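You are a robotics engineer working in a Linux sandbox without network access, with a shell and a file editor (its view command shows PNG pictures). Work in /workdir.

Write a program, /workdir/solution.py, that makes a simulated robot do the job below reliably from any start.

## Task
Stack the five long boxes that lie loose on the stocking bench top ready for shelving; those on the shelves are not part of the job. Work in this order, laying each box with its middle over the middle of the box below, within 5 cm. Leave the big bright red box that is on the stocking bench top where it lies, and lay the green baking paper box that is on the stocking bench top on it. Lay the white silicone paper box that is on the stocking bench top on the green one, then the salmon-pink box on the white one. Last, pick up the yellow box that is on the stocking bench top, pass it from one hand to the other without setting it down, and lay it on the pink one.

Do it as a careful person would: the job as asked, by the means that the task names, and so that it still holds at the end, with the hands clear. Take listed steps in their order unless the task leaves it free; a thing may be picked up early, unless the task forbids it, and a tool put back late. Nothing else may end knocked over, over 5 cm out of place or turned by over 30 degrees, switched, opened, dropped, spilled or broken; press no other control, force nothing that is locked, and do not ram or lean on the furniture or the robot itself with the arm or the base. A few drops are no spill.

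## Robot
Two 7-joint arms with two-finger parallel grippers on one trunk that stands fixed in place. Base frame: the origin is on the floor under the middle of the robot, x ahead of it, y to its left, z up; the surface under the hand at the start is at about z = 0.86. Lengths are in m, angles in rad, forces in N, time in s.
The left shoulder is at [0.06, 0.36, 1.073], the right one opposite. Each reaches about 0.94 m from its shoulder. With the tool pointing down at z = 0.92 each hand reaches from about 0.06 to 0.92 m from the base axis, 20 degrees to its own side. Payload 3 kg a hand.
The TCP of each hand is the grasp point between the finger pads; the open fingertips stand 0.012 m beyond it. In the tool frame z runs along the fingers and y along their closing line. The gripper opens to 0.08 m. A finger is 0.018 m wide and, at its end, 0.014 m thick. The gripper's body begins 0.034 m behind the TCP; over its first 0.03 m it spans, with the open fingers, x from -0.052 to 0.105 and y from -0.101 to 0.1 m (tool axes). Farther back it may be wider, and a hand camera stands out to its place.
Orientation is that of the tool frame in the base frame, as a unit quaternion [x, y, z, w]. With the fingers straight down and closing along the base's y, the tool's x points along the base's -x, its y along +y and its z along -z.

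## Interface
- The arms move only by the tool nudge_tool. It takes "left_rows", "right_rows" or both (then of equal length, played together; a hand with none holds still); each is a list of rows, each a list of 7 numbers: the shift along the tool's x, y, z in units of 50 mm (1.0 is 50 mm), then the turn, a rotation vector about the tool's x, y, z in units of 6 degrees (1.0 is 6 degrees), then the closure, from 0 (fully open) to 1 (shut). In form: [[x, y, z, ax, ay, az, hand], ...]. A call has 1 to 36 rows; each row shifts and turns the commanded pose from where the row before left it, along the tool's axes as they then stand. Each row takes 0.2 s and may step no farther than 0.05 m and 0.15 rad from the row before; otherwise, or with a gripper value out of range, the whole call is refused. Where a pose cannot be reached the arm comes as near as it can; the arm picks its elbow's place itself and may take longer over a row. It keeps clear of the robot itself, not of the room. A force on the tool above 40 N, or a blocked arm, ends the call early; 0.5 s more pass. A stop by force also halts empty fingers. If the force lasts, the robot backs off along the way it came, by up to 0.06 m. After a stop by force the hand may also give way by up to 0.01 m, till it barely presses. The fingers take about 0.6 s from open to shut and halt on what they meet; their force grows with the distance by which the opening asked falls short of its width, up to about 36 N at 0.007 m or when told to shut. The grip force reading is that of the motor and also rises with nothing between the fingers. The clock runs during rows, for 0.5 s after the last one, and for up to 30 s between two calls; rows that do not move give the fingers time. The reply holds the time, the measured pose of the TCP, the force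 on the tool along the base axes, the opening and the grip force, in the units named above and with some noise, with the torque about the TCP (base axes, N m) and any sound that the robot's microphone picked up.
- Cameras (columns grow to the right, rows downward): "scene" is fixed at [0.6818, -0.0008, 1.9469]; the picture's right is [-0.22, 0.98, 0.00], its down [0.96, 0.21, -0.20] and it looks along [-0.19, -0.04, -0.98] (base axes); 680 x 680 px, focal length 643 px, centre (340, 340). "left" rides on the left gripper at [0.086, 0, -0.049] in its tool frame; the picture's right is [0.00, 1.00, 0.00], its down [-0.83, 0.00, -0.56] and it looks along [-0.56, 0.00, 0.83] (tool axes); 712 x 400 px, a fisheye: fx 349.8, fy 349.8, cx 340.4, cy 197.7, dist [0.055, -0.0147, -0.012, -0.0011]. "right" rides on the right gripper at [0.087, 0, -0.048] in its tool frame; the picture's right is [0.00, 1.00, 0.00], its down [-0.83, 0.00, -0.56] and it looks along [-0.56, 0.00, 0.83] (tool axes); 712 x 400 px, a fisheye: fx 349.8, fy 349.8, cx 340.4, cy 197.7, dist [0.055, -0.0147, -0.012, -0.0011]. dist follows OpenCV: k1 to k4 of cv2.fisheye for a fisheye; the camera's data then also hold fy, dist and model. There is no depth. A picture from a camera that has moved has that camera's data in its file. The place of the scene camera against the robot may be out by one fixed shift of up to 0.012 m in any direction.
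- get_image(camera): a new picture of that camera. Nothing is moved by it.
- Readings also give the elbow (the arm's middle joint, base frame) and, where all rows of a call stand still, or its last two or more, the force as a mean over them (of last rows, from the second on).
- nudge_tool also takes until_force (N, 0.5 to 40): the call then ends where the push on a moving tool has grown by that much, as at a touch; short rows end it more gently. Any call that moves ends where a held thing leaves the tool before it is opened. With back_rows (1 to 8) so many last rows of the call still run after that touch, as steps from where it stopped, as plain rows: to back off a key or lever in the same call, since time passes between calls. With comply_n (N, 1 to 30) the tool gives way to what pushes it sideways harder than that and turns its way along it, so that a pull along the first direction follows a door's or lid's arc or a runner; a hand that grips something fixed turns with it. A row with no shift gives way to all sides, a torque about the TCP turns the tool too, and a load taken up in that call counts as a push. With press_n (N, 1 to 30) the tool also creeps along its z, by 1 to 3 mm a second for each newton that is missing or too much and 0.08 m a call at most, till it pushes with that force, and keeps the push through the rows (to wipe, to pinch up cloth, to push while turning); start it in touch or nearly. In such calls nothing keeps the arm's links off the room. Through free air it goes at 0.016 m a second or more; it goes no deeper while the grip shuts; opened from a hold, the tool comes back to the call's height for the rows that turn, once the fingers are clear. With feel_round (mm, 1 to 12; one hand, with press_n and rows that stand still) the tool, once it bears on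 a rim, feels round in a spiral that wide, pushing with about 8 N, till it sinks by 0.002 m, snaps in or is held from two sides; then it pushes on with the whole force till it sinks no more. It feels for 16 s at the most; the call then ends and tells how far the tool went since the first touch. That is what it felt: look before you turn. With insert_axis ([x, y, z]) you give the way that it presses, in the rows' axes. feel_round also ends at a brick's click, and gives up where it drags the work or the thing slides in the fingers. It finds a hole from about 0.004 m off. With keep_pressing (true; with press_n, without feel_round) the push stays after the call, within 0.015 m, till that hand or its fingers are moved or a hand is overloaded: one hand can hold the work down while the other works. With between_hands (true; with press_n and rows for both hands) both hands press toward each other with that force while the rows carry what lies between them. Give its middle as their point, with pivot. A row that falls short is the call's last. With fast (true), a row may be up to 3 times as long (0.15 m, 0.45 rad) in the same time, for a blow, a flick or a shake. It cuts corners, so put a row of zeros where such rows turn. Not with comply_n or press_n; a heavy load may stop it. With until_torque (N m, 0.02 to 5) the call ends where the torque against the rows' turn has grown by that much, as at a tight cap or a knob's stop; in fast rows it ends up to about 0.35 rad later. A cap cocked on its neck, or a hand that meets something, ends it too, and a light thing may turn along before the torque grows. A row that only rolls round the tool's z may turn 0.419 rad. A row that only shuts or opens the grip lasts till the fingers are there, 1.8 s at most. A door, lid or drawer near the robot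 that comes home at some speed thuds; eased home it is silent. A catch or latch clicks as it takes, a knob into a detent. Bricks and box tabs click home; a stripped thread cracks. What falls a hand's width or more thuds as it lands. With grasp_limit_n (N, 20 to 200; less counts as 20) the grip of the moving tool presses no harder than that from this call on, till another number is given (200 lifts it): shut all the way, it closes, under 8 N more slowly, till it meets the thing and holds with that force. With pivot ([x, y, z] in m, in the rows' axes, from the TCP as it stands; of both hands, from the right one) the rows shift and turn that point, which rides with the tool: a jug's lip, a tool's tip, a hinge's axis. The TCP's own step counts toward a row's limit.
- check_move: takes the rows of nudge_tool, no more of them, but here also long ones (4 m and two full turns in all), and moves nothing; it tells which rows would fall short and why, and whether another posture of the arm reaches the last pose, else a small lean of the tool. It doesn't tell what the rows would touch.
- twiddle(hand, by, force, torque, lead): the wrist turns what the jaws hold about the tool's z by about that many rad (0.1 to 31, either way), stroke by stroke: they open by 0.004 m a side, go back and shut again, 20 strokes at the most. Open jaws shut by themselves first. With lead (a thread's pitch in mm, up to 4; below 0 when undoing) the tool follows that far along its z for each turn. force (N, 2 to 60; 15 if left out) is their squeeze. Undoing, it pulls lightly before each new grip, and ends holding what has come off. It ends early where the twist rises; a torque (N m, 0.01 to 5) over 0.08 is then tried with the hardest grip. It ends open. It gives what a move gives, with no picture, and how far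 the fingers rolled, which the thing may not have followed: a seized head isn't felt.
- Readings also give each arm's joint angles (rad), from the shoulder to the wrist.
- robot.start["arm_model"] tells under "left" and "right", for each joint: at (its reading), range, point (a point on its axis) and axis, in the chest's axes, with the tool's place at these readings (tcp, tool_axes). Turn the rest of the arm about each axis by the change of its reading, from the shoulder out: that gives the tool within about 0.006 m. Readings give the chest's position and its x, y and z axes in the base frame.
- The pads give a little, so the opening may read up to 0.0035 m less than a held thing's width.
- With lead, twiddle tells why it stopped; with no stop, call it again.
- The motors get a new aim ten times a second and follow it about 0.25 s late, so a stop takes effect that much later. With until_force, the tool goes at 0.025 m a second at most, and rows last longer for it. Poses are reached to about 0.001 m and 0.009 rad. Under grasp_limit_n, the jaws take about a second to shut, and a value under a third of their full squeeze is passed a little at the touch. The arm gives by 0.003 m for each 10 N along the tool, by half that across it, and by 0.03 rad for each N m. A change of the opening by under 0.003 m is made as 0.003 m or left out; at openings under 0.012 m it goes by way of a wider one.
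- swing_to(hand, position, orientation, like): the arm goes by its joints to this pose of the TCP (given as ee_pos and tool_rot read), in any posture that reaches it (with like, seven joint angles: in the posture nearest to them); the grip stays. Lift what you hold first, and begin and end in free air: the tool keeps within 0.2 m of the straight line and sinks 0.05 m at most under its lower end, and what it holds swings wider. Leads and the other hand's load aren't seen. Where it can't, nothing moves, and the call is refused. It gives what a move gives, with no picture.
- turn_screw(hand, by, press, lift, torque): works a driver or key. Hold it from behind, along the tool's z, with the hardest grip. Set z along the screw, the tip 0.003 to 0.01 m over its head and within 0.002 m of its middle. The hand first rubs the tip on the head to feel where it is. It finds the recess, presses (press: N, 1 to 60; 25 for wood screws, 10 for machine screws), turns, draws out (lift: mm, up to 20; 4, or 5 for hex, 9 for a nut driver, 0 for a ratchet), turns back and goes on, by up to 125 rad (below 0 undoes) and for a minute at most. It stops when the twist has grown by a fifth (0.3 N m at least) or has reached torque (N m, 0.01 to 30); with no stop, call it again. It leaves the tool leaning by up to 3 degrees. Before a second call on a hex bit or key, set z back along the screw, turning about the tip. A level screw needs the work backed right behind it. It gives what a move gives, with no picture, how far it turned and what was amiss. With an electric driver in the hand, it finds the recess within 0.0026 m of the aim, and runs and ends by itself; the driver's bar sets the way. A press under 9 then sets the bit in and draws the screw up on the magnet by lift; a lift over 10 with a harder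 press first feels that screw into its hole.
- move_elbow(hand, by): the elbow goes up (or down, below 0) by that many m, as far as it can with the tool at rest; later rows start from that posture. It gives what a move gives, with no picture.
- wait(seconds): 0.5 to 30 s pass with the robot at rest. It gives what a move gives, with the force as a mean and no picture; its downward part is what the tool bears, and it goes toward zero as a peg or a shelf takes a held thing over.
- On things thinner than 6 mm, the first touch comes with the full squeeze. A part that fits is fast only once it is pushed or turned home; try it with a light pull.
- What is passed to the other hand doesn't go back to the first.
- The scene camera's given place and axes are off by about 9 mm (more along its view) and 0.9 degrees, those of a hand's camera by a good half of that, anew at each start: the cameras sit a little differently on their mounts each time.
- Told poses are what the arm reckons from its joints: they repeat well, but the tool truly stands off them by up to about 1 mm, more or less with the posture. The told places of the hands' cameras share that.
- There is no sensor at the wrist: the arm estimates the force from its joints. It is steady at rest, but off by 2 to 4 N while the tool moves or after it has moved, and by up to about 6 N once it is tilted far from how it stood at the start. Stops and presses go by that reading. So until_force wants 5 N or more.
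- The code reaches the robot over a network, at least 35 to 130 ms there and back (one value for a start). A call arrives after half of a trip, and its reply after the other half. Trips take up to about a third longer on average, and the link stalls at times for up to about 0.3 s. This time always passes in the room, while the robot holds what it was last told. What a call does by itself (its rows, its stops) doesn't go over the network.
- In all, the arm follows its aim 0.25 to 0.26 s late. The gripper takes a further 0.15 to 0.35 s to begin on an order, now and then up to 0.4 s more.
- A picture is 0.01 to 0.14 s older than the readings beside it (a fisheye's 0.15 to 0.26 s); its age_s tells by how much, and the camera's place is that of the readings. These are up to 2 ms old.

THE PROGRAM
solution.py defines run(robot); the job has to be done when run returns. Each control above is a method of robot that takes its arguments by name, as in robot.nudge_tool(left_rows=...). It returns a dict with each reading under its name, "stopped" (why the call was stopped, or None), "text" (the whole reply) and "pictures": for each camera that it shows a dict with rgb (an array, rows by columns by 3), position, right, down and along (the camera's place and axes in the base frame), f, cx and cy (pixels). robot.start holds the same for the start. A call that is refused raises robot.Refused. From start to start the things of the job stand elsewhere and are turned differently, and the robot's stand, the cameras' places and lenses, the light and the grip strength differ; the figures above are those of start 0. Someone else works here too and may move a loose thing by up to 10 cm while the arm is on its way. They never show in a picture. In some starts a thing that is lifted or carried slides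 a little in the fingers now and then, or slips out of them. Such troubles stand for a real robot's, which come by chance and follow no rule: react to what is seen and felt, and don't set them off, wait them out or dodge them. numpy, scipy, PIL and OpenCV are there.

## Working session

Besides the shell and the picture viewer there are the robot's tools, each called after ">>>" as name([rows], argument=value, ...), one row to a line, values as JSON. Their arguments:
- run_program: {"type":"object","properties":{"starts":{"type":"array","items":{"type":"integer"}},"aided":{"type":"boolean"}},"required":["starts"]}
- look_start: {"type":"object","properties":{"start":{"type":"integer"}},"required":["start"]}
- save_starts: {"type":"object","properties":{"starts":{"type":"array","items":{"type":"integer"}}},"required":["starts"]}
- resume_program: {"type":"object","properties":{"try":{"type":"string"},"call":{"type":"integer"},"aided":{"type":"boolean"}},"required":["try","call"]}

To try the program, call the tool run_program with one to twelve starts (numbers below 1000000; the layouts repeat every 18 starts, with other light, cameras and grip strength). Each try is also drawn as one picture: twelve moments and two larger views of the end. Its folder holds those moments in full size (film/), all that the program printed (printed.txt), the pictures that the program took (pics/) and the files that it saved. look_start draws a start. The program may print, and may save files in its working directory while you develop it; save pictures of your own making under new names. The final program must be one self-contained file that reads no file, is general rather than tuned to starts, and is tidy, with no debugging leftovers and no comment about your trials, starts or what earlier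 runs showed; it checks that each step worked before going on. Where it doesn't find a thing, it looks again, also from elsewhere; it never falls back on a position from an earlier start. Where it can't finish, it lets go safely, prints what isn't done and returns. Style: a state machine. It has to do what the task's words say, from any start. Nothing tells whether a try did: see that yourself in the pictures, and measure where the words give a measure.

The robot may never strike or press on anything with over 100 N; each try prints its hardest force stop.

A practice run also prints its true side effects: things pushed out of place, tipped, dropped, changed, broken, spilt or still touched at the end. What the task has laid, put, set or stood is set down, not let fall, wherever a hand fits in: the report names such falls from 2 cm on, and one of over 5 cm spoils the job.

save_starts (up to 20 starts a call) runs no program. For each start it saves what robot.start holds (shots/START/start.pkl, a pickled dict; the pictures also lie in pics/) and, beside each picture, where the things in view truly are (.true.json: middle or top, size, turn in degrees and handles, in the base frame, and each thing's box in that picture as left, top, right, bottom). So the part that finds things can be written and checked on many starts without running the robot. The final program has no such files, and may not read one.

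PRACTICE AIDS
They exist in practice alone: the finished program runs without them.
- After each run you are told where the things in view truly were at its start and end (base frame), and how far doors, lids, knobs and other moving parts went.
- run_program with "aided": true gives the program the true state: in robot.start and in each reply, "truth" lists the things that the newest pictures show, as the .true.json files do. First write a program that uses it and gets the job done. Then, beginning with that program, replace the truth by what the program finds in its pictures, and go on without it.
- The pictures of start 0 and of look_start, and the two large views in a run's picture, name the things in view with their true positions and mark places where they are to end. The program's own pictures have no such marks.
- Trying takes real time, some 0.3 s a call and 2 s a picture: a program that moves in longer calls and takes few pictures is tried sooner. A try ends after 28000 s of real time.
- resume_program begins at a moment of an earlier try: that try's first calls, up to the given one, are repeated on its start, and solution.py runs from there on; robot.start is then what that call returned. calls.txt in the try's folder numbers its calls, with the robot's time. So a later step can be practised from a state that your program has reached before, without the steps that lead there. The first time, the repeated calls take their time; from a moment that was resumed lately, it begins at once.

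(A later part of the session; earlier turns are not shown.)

```bash
cd /workdir && cat src/e_job.py | sed -n 1,330p
```

```text
# ---------------------------------------------------------------- the job

MAX_SETBACKS = 30
MAX_RIGHTINGS = 12
MAX_STEPS = 500
CARRY_STEP = 0.035   # m in a row, with a box in the hand
PULL_FORCE = 8       # N on a box's top, to draw it over the bench
NEAREST_SIGHT = 0.021  # a hand's camera makes nothing of a face that is closer than this
LOOKOUTS = {"right": ((0.50, -0.50), (0.70, -0.55), (0.50, -0.80), (0.60, -0.20)),
            "left": ((0.50, 0.50), (0.68, 0.50), (0.50, 0.75), (0.60, 0.20))}


class State(Enum):
    SURVEY = auto()   # look over the whole bench
    PLAN = auto()     # choose the next errand
    SIGHT = auto()    # look at the box from close by
    INSPECT = auto()  # if it has fallen, see whether it is still the right way up
    PULL = auto()     # draw it clear of its neighbour
    GRASP = auto()    # take it and lift it
    PASS = auto()     # pass it to the other hand
    AIM = auto()      # bring it beside the stack and look at both
    LAY = auto()      # set it down and let go
    ROLL = auto()     # or set it on its edge and push it over, to bring its lid back on top
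    VERIFY = auto()   # see that it lies as it should
    RECOVER = auto()  # get the hands free after a setback
    DONE = auto()
    GIVE_UP = auto()


class Job:
    """The state machine. Each state's method does its step, checks it and names the next state."""

    def __init__(self, robot):
        self.arms = Arms(robot)
        self.first_views = [self.arms.view(hand, robot.start) for hand in HANDS]
        self.planner = None
        self.boxes = {}         # where the boxes lie, but for a held one
        self.first_places = {}  # where they lay at first
        self.untouched = set()  # the names of those that still lie there
        self.outlines = []      # all that the cameras have seen of them there
        self.errand = None
        self.hand = None        # the hand at work
        self.held = None        # the box in that hand, in the tool's axes
        self.dropped = None     # the name of a box that was last known to be in a hand
        self.fallen = set()     # the names of those that have fallen, and may have rolled over
        self.doubted = None     # a box's place that the last look before a grasp did not bear out
        self.survey_due = True
        self.setbacks = 0
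        self.rightings = 0

    def run(self):
        steps = {State.SURVEY: self.survey, State.PLAN: self.plan, State.SIGHT: self.sight,
                 State.INSPECT: self.inspect, State.PULL: self.pull, State.GRASP: self.grasp,
                 State.PASS: self.pass_over, State.AIM: self.aim, State.LAY: self.lay, State.ROLL: self.roll,
                 State.VERIFY: self.verify, State.RECOVER: self.recover}
        state = State.SURVEY
        for _ in range(MAX_STEPS):
            try:
                state = steps[state]()
            except Setback as setback:
                print(f"Setback in {state.name.lower()}: {setback}")
                self.setbacks += 1
                state = State.RECOVER if self.setbacks < MAX_SETBACKS else State.GIVE_UP
            if state in (State.DONE, State.GIVE_UP):
                break
        if state is State.DONE:
            print("The five boxes are stacked.")
        else:
            self.give_up()

    # ---- moving

    def travel(self, hand, goal):
        """Take a hand, and the box in it if there is one, to a pose by a clear way."""
        held = self.held if hand == self.hand else None
        start = self.arms.aims[hand]
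        if self.planner:
            poses = self.planner.route(hand, start, goal, self.boxes.values(), held)
        else:
            poses = [start.moved(max(0.0, goal.centre[2] - 0.1 - start.centre[2]) * UP), goal]
        self.arms.move(hand, poses, CARRY_STEP if held else 0.045)
        if held:
            self.check_hold()

    def park(self, *hands):
        for hand in hands:
            if not self.arms.tool(hand).near(parking(hand), 0.02, 5 * DEG):
                self.travel(hand, parking(hand))

    def descend(self, tool, height):
        """Bring the hand at work over the pose, and then straight down to that height above it."""
        hand = self.hand
        if abs(self.arms.opening(hand) - self.errand.grip.opening) > 0.004:
            self.arms.set_opening(hand, self.errand.grip.opening)
        rise = self.arms.aims[hand].centre[2] - tool.centre[2]
        self.arms.move(hand, [within_reach(hand, tool.moved(lift * UP), 0.003) for lift in (rise, height)], 0.03)

    def withdraw(self, hand, opening=FULL_OPENING, outward=0.0):
        """Open the fingers and lift them clear of the box between them."""
        self.arms.set_opening(hand, opening)
        tool = self.arms.aims[hand]
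        self.arms.move(hand, [within_reach(hand, tool.moved(0.05 * UP + outward * tool.axes[:, 0]), 0.003)], 0.02)

    def let_go(self, box):
        self.boxes[box.name] = box
        self.held = self.dropped = None
        self.withdraw(self.hand, FULL_OPENING if self.errand.stacking else self.errand.grip.opening)

    def check_hold(self):
        if not self.arms.holds(self.hand, self.held.name):
            raise Setback(f"the {self.held.name} box is no longer in the fingers")

    def held_box(self):
        return self.arms.tool(self.hand) @ self.held

    # ---- finding the boxes

    def in_the_way(self, name):
        """The boxes that may hide this one."""
        held = [self.held_box()] if self.held and self.held.name != name else []
        return apart_from(self.boxes, name) + held

    def is_covered(self, box):
        return any(box.bears(other) and abs(wrap(box.yaw - other.yaw, np.pi)) < 20 * DEG
                   for other in self.boxes.values())

    def settled(self, found):
        """The fit, made again lying flat unless something props the box up."""
        box, others = found.box, self.in_the_way(found.box.name)
        floors = [BENCH_Z] + [other.top for other in others if other.beside(box.centre) < 0.005]
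        floor = min(floors, key=lambda level: abs(level - box.foot))
        sunken = box.corners()[:, 2].min() < BENCH_Z - 0.012
        gaps = [other.beside(box.underside()).min() for other in others]
        gaps.append(self.planner.bench.room(box.underside()).min() if self.planner else 0.0)
        if not sunken and min(gaps) < 0.01 and (abs(floor - box.foot) > 0.016 or box.slope > 3 * DEG):
            return found
        views = [outline.view for outline in found.outlines]
        return fit(Box.flat(box.name, box.centre, box.yaw, floor), views, LYING, others)

    def find_again(self, view, box, radius=0.13):
        """The fit of a box at or near its known place and at the same height, or None."""
        others = self.in_the_way(box.name)
        aslant = box.slope > 3 * DEG
        found = fit(box, [view], ANYHOW if aslant else LYING, others)
        if aslant:
            return self.settled(found) if found.sides > 30 and found.support > 0.7 else None
        if found.sides > 30 and found.support > 0.88:
            return found
        found, merit = find(view, box, radius, 45 * DEG, LYING, others)
        return found if merit > 0.15 and found.support > 0.65 else None

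    def find_anywhere(self, view, name):
        guess = Box.flat(name, (0.6, -0.08), 0.0)
        found, merit = find(view, guess, 0.7, 90 * DEG, LEVEL, self.in_the_way(name))
        return self.settled(found) if merit > 0.2 else None

    def find_close_up(self, view, box):
        """The fit of a box under the hand's camera; aslant or at another height only if that is clear."""
        best = self.find_again(view, box)
        needed = best.support + 0.15 if best else 0.65
        for rise in (0.0, 0.03, 0.06, -0.03):
            if needed < 1 and box.foot + rise > BENCH_Z - 0.01:
                guess = Box.flat(box.name, box.centre, box.yaw, box.foot + rise)
                free, merit = find(view, guess, 0.13, 45 * DEG, ANYHOW, self.in_the_way(box.name))
                free = merit > 0.15 and self.settled(free)
                if free and free.support > needed:
                    best, needed = free, free.support
        return best

    def looked_twice(self, box):
        """Whether the box was doubted at this place before, and has been sighted there again since."""
        before, self.doubted = self.doubted, box
        return before is not None and before.name == box.name and before.near(box, 0.006, 1.5 * DEG)

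    def notice_moves(self, view, skip=None):
        """Follow the boxes that the view shows to have been moved. Returns their names."""
        moved = []
        for name, box in list(self.boxes.items()):
            if name == skip or self.is_covered(box):
                continue
            found = self.find_again(view, box)
            if (found and not found.box.near(box, 0.015, 3 * DEG) and found.ends >= 4 and found.support > 0.8
                    and (view.colour_share(found.box, self.in_the_way(name)) or 0) > 0.6
                    and self.relocate(view, found.box)):
                moved.append(name)
        return moved

    def relocate(self, view, box, alone=False):
        """Note a box's new place, if it can rest there. Returns whether it can.

        The boxes under it have gone with it, unless the view shows the lowest to have stayed.
        """
        before = self.boxes[box.name]
        beneath = sorted((other for other in self.boxes.values() if other.bears(before) and self.is_covered(other)),
                         key=lambda other: other.foot)
        if beneath:
            carried = [box @ before.inverse() @ other for other in beneath]
            around = [other for other in self.in_the_way(box.name) if other not in beneath] + [box]
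            stayed, gone = (fit(pile[0], [view], LYING, around + pile[1:]).support for pile in (beneath, carried))
            if not alone and stayed < gone + 0.1:
                self.boxes.update((other.name, other) for other in carried)
            elif beneath[-1].beside(box.centre) > 0.005:
                return False
        self.boxes[box.name] = box
        self.untouched.discard(box.name)
        return True

    def stack_has_moved(self, scene):
        """Follow the box that the held one is to lie on. Returns whether it has been moved."""
        below = self.boxes[ORDER[ORDER.index(self.held.name) - 1]]
        if below.name in self.notice_moves(scene):
            return True
        share = scene.colour_share(below, self.in_the_way(below.name))
        if share is not None and share < 0.1 and not self.find_again(scene, below, 0.01):
            raise Setback(f"the {below.name} box is no longer on top of the stack")
        return False

    def recount_stack(self, view, pile):
        """Find the top of what was stacked, and keep the boxes under it. Returns whether it was found."""
        for height in reversed(range(len(pile))):
            guess = pile[height]
            found, merit = find(view, guess, 0.15, 90 * DEG, LYING)
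            if merit < 0.15:
                continue
            in_place = found.box.near(guess, 0.015, 3 * DEG) or found.box.reversed().near(guess, 0.015, 3 * DEG)
            on_bench = Box.flat(guess.name, guess.centre, guess.yaw)
            if in_place or not height or merit > find(view, on_bench, 0.3, 90 * DEG, LYING)[1]:
                self.boxes = {box.name: box for box in pile[:height + 1]}
                loose = guess.name == self.dropped or not height
                if (in_place and not loose) or self.relocate(view, found.box, alone=loose):
                    return True
        return False

    def calibrate(self, views, radius):
        """Fit the cameras' errors and the boxes' first places to each other, with these views added."""
        count = len(self.outlines)
        for view in views:
            seen = dict(self.boxes)
            for _ in range(2):
                fits = []
                for name in sorted(self.untouched):
                    found, merit = find(view, seen[name], radius, 4 * DEG, LEVEL, apart_from(seen, name))
                    if merit > 0.15 and found.support > 0.6 and found.box.near(self.boxes[name], 1.5 * radius, 4 * DEG):
                        seen[name] = found.box
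                        fits.append(found)
            self.outlines += [found.outlines[0] for found in fits]
        if len(self.outlines) > count:
            self.first_places, _ = adjust(self.first_places, self.outlines, 2 * LYING, list(self.arms.cameras.values()))
            self.boxes.update((name, self.first_places[name]) for name in self.untouched)

    def side_of_bottom(self, box):
        """From which side (1 or -1) the box's bottom is to be seen, there or on top; None if from neither."""
        others = self.in_the_way(box.name)
        for side in (1, -1):
            stand = self.planner.side_view(box, side, others)
            if stand:
                hand, pose = stand
                self.park(other_hand(hand))
                self.travel(hand, pose)
                view = self.arms.look(hand)
                if max(bottom_print(view, box, face, others) for face in (side, 0)) > 0.1:
                    return side
        return None

    # ---- seeing a held box

    def between_fingers(self, box, shift_back=0.0):
        """The box put square and midway between the fingers of the hand at work, in that tool's axes."""
        held = self.arms.tool(self.hand).inverse() @ box.shifted([-shift_back, 0, 0, 0, 0, 0])
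        across = np.array([0.0, np.sign(held.axes[1, 1]), 0.0])
        along = unit(held.axes[:, 0] * [1, 0, 1])
        axes = np.column_stack([along, across, np.cross(along, across)])
        return replace(held, centre=held.centre * [1, 0, 1], axes=axes)

    def sense_sag(self):
        """See from the hand at work how far the box has sunk and tipped in its fingers."""
        view, guess = self.arms.look(self.hand), self.held_box()
        found = fit_held(guess, self.arms.tool(self.hand).centre, view)
        distance = found.box.local(view.frame()[0])[2] - guess.half[2]
        if distance > NEAREST_SIGHT and found.support > 0.75 and found.sides >= 12:
            self.held = self.between_fingers(found.box, guess.local(found.box.centre)[0])

    def sense_shift(self, scene):
        """See in the scene how far the box has slid along between the fingers."""
        box = self.held_box()
        others = self.in_the_way(box.name)
        (match, score), = search(scene, box, 0.13, 0.0, others)
        along, across, _ = box.local(match.centre)
        if score > 0.1 and abs(across) < 0.02:
            found = fit(box.shifted([along, 0, 0, 0, 0, 0]), [scene], LYING * [1, 0.2, 0, 0, 0, 0.2], others)
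            if found.ends >= 4 and found.support > 0.6:
                self.held = self.between_fingers(found.box)

    def watch_hold(self):
        """See from the free hand how the box sits in the other. Returns whether it was seen."""
        self.check_hold()
        view = self.arms.look(other_hand(self.hand))
        found = fit(self.held_box(), [view], HELD, reaches=(0.02, 0.01, 0.005, 0.003))
        if found.support > 0.6:
            self.held = self.between_fingers(found.box)
        return found.support > 0.6

    # ---- the states

    def survey(self):
        self.park(*HANDS)
        scene = self.arms.look("scene")
        pile = stack_of(self.boxes) if "red" in self.boxes else []
        if pile and ORDER[len(pile):len(pile) + 1] == (self.dropped,):
            pile.append(pile[-1].carrying(self.dropped))
        if not self.recount_stack(scene, pile) and pile:
            hand = max(HANDS, key=lambda hand: reach_left(hand, upright_tool(pile[-1].centre, 0)))
            yaw = parking(hand).yaw + wrap(pile[-1].yaw - parking(hand).yaw, np.pi)
            self.travel(hand, overhead(hand, upright_tool(pile[-1].centre + 0.03 * UP, yaw), pile))
            view = self.arms.look(hand)
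            self.park(hand)
            if not self.recount_stack(view, pile):
                self.boxes = {}
        self.fallen.update(box.name for box in pile if box.name not in self.boxes)
        self.dropped = None
        for name in ("red", "green", "yellow", "pink", "white"):
            found = None if name in self.boxes else self.find_anywhere(scene, name)
            if found:
                self.boxes[name] = found.box
        if not self.planner and self.boxes:
            self.first_places = {name: Box.flat(name, box.centre, box.yaw) for name, box in self.boxes.items()}
            self.untouched = set(self.boxes)
            self.calibrate([scene, *self.first_views, *map(self.arms.look, HANDS)], 0.06)
```

```bash
cd /workdir && cat src/e_job.py | sed -n 331,570p
```

```text
            self.planner = Planner(Bench(scene, self.boxes.values()))
        for hand, places in LOOKOUTS.items():
            for xy in places:
                missing = [name for name in ORDER if name not in self.boxes]
                if missing:
                    self.travel(hand, within_reach(hand, upright_tool([*xy, 1.2], parking(hand).yaw)))
                    view = self.arms.look(hand)
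                    for found in filter(None, (self.find_anywhere(view, name) for name in missing)):
                        self.boxes[found.box.name] = found.box
            self.park(hand)
        self.survey_due = False
        return State.PLAN

    def plan(self):
        if self.survey_due:
            return State.SURVEY
        if "red" not in self.boxes or not self.planner:
            raise Setback("the red box is not to be seen")
        height = len(stack_of(self.boxes))
        if height == len(ORDER):
            return State.DONE
        if ORDER[height] not in self.boxes:
            raise Setback(f"the {ORDER[height]} box is not to be seen")
        self.errand = self.planner.next_errand(self.boxes)
        if not self.errand:
            raise Setback(f"there is no way to take the {ORDER[height]} box")
        self.hand = self.errand.hand
        return State.SIGHT

    def sight(self):
        hand, box = self.hand, self.boxes[self.errand.name]
        self.park(other_hand(hand))
        for back in (0.0, -0.08, 0.15):
            self.travel(hand, overhead(hand, self.errand.grip.tool(box), self.boxes.values(), back))
            view = self.arms.look(hand)
            self.calibrate([view], 0.01)
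            found = self.find_close_up(view, self.boxes[box.name])
            if found and found.ends >= 4:
                self.boxes[box.name] = found.box
                self.untouched.discard(box.name)
                if self.notice_moves(view, box.name) or not found.box.near(box, 0.01, 2.5 * DEG):
                    return State.PLAN
                if self.errand.stacking and box.name in self.fallen:
                    return State.INSPECT
                return State.PULL if isinstance(self.errand.grip, Press) else State.GRASP
        raise Setback(f"the {box.name} box is not where it was")

    def inspect(self):
        box = self.boxes[self.errand.name]
        side = self.side_of_bottom(box)
        if side:
            facing = box if side > 0 else box.reversed()
            self.rightings += 1
            for remedy, way in product((self.planner.turn_over, self.planner.make_room), (facing, facing.reversed())):
                errand = self.rightings <= MAX_RIGHTINGS and remedy(way, self.boxes)
                if errand:
                    self.boxes[box.name], self.errand, self.hand = way, errand, errand.hand
                    return State.SIGHT
            print(f"The {box.name} box has rolled over and cannot be turned back; it is stacked as it lies.")
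        self.fallen.discard(box.name)
        return State.SIGHT

    def pull(self):
        hand, box, goal = self.hand, self.boxes[self.errand.name], self.errand.goal
        tool = self.errand.grip.tool(box)
        self.descend(tool, 0.015)
        if not self.arms.touch_down(hand, tool):
            self.planner.failed.append(tool)
            raise Setback(f"the fingertips did not come to rest on the {box.name} box")
        shift = (goal.centre - box.centre) * [1, 1, 0]
        stopped = self.arms.follow(hand, [self.arms.aims[hand].moved(shift)], 0.006, press_n=PULL_FORCE)
        if stopped:
            raise Setback(f"the {box.name} box would not be drawn aside: {stopped}")
        self.let_go(box.moved(shift))
        return State.VERIFY

    def grasp(self):
        hand, grip, box = self.hand, self.errand.grip, self.boxes[self.errand.name]
        tool = grip.tool(box)
        self.descend(tool, grip.depth + 0.03)
        found = self.find_close_up(self.arms.look(hand), box)
        in_place = found and found.box.near(box, 0.03, 2.5 * DEG) and abs(box.local(found.box.centre)[1]) < 0.007
        if not in_place and not self.looked_twice(box):
            return State.SIGHT
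        if not self.arms.ease_to(hand, tool):
            self.planner.failed.append(tool)
            raise Setback(f"the hand met something on its way down to the {box.name} box")
        self.arms.set_opening(hand, 0.0)
        if not self.arms.holds(hand, box.name):
            raise Setback(f"the fingers did not shut on the {box.name} box")
        expected = grip.shut().tool(box).inverse() @ self.boxes.pop(box.name)
        self.held, self.dropped = expected, box.name
        self.arms.move(hand, [within_reach(hand, tool.moved(0.03 * UP), 0.003)], 0.012)
        self.check_hold()
        scene = self.arms.look("scene")
        self.sense_sag()
        self.sense_shift(scene)
        self.notice_moves(scene)
        if not self.held.near(expected, 0.03, 6 * DEG) or expected.local(self.held.centre)[2] < -0.014:
            self.arms.touch_down(hand, tool)
            self.let_go(self.held_box())
            raise Setback(f"the {box.name} box sat badly in the fingers")
        if self.errand.rolling:
            return State.ROLL
        return State.PASS if self.errand.meeting else State.AIM if self.errand.stacking else State.LAY

    def pass_over(self):
        giver, taker, name = self.hand, other_hand(self.hand), self.errand.name
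        grip, outward = taker_grip(self.errand.grip), np.array([0.0, HANDS[taker], 0.0])
        self.travel(giver, self.errand.meeting @ self.held.inverse())
        self.arms.set_opening(taker, grip.opening)
        self.travel(taker, grip.tool(self.held_box()).moved(0.1 * UP + 0.08 * outward))
        if not self.watch_hold():
            raise Setback(f"the {taker} hand does not see the {name} box in the {giver} one")
        box, giving = self.held_box(), self.arms.tool(giver)
        grip = replace(grip, offset=GIVER_OFFSET + TAKER_OFFSET + grip.way * box.local(giving.centre)[0])
        if grip.offset > TAKER_OFFSET + 0.016:
            raise Setback(f"the {name} box has slid too far to be passed")
        tool = grip.tool(box)
        self.arms.move(taker, [tool.moved(0.045 * UP + away * outward) for away in (0.04, 0.018)], 0.025)
        self.check_hold()
        if not self.arms.ease_to(taker, tool):
            raise Setback(f"the {taker} hand met something on its way to the {name} box")
        self.arms.set_opening(taker, SIZES[name][1] + 0.009)
        self.check_hold()
        self.arms.swap_grips(giver, taker)
        if not self.arms.holds(taker, name):
            raise Setback(f"the {taker} hand did not get hold of the {name} box")
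        self.hand = taker
        self.held = self.between_fingers(box)
        self.withdraw(giver, outward=0.02)
        self.check_hold()
        self.planner.taker = taker
        self.arms.move(giver, [within_reach(giver, giving.moved(0.1 * UP - 0.08 * outward))])
        self.watch_hold()
        self.park(giver)
        self.check_hold()
        return State.AIM

    def aim(self):
        errand = self.errand
        for _ in range(3):
            goal = self.boxes[ORDER[ORDER.index(errand.name) - 1]].carrying(errand.name)
            errand.goal = goal if abs(wrap(goal.yaw - errand.goal.yaw)) < 90 * DEG else goal.reversed()
            self.travel(self.hand, self.planner.side_step(self.hand, self.held, self.held_box(), errand.goal,
                                                          list(self.boxes.values())))
            scene = self.arms.look("scene")
            self.sense_sag()
            self.sense_shift(scene)
            if not self.stack_has_moved(scene):
                return State.LAY
        raise Setback("the stack does not stay in its place")

    def lay(self):
        hand, goal = self.hand, self.errand.goal
        self.travel(hand, within_reach(hand, (goal @ self.held.inverse()).moved(LAY_HEIGHT * UP), 0.003))
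        self.sense_sag()
        tool = goal @ self.held.inverse()
        self.arms.follow(hand, [tool.moved(0.012 * UP)], 0.005, until_force=9)
        self.check_hold()
        at_rest = self.arms.touch_down(hand, tool, 0.035)
        self.check_hold()
        if not at_rest:
            raise Setback(f"the {goal.name} box did not come to rest where it should")
        if self.errand.stacking and self.stack_has_moved(self.arms.look("scene")):
            self.arms.move(hand, [within_reach(hand, tool.moved(LAY_HEIGHT * UP), 0.003)], 0.012)
            return State.AIM
        self.let_go(goal)
        return State.VERIFY

    def roll(self):
        hand, goal = self.hand, self.errand.goal
        self.travel(hand, within_reach(hand, (goal @ self.held.inverse()).moved(LAY_HEIGHT * UP), 0.003))
        self.sense_sag()
        tool = goal.tipped(ROLL_LEAN) @ self.held.inverse()
        self.arms.move(hand, [tool.moved(0.02 * UP)], 0.025)
        self.check_hold()
        if not self.arms.touch_down(hand, tool):
            raise Setback(f"the {goal.name} box did not come to rest on its edge")
        self.boxes[goal.name] = goal.rolled(1)
        self.held = self.dropped = None
        for opening, pose in zip((SIZES[goal.name][1] + 0.012, FULL_OPENING), roll_stroke(self.arms.aims[hand], goal)):
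            self.arms.set_opening(hand, opening)
            self.arms.ease_to(hand, pose)
        self.arms.move(hand, [within_reach(hand, upright_tool(pose.centre + 0.08 * UP, tool.yaw))], 0.03)
        return State.VERIFY

    def verify(self):
        hand, box = self.hand, self.boxes[self.errand.name]
        self.travel(hand, overhead(hand, upright_tool(box.centre, self.arms.tool(hand).yaw), self.boxes.values()))
        view, others = self.arms.look(hand), self.in_the_way(box.name)
        found = fit(box, [view], LYING, others)
        as_laid = (found.support > 0.4 and found.box.near(box, 0.012, 2 * DEG)
                   and (view.colour_share(box, others) or 0) > 0.5)
        if found.support > 0.85 or not as_laid:
            found = self.find_close_up(view, box)
            if not found or abs(found.box.foot - box.foot) > 0.012:
                raise Setback(f"the {box.name} box does not lie where it was laid")
            self.boxes[box.name] = found.box
        self.survey_due |= self.errand.stacking and box.name == ORDER[-1]
        return State.PLAN

    def recover(self):
        self.survey_due = True
        self.untouched.clear()
        if self.held and not self.arms.holds(self.hand, self.held.name):
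            self.fallen.add(self.held.name)
            self.held = None
        for hand in [other_hand(self.hand)] if self.held else HANDS:
            if self.arms.tool(hand).centre[2] < parking(hand).centre[2] - 0.01:
                self.withdraw(hand, outward=0.02 if self.held else 0.0)
        if not self.held:
            return State.SURVEY
        self.park(other_hand(self.hand))
        obstacles = list(self.boxes.values())
        for spot in self.planner.free_spots(self.held_box(), obstacles, self.boxes["red"]):
            for goal in sorted((spot, spot.reversed()), key=lambda end: abs(wrap(end.yaw - self.held_box().yaw))):
                if self.planner.pose_cost(self.hand, goal @ self.held.inverse(), FULL_OPENING, obstacles) < 1.5:
                    self.errand = replace(self.errand, goal=goal, stacking=False, rolling=False, meeting=None)
                    return State.LAY
        return State.GIVE_UP

    def give_up(self):
        """Set down what is held, clear the hands and say what is left to do."""
        with suppress(Setback):
            if self.recover() is State.LAY:
                self.lay()
        with suppress(Setback):
            if self.held:
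                self.arms.touch_down(self.hand, self.arms.tool(self.hand).moved((BENCH_Z - self.held_box().foot) * UP))
                self.let_go(self.held_box())
        for hand in HANDS:
            with suppress(Setback):
                self.park(hand)
        height = len(stack_of(self.boxes)) if "red" in self.boxes else 1
        print("Not done. Not seen to be stacked:", ", ".join(ORDER[height:]) or "the last look at the stack failed")


def run(robot):
    Job(robot).run()
```

```bash
cd /workdir && python3 - <<'E'
from PIL import Image, ImageDraw
rows=[]
for s in (1425,1428,1432,1433,1434):
    im=Image.open(f'runs/049_start{s}/film.png').convert('RGB')
    tiles=[im.crop((c*320,r*200,c*320+260,r*200+200)) for r in range(3) for c in range(4)]
    row=Image.new('RGB',(12*160,160))
    for i,t in enumerate(tiles):
        a=t.crop((60,0,260,200)).resize((160,160))
        a.paste(t.crop((0,0,36,14)),(0,0))
        row.paste(a,(i*160,0))
    ImageDraw.Draw(row).text((2,146),str(s),fill=(255,255,0))
    rows.append(row)
out=Image.new('RGB',(1920,160*len(rows)))
for i,r in enumerate(rows): out.paste(r,(0,i*160))
out.save('dev/slips049.png')
E
```

```text
(no output)
```

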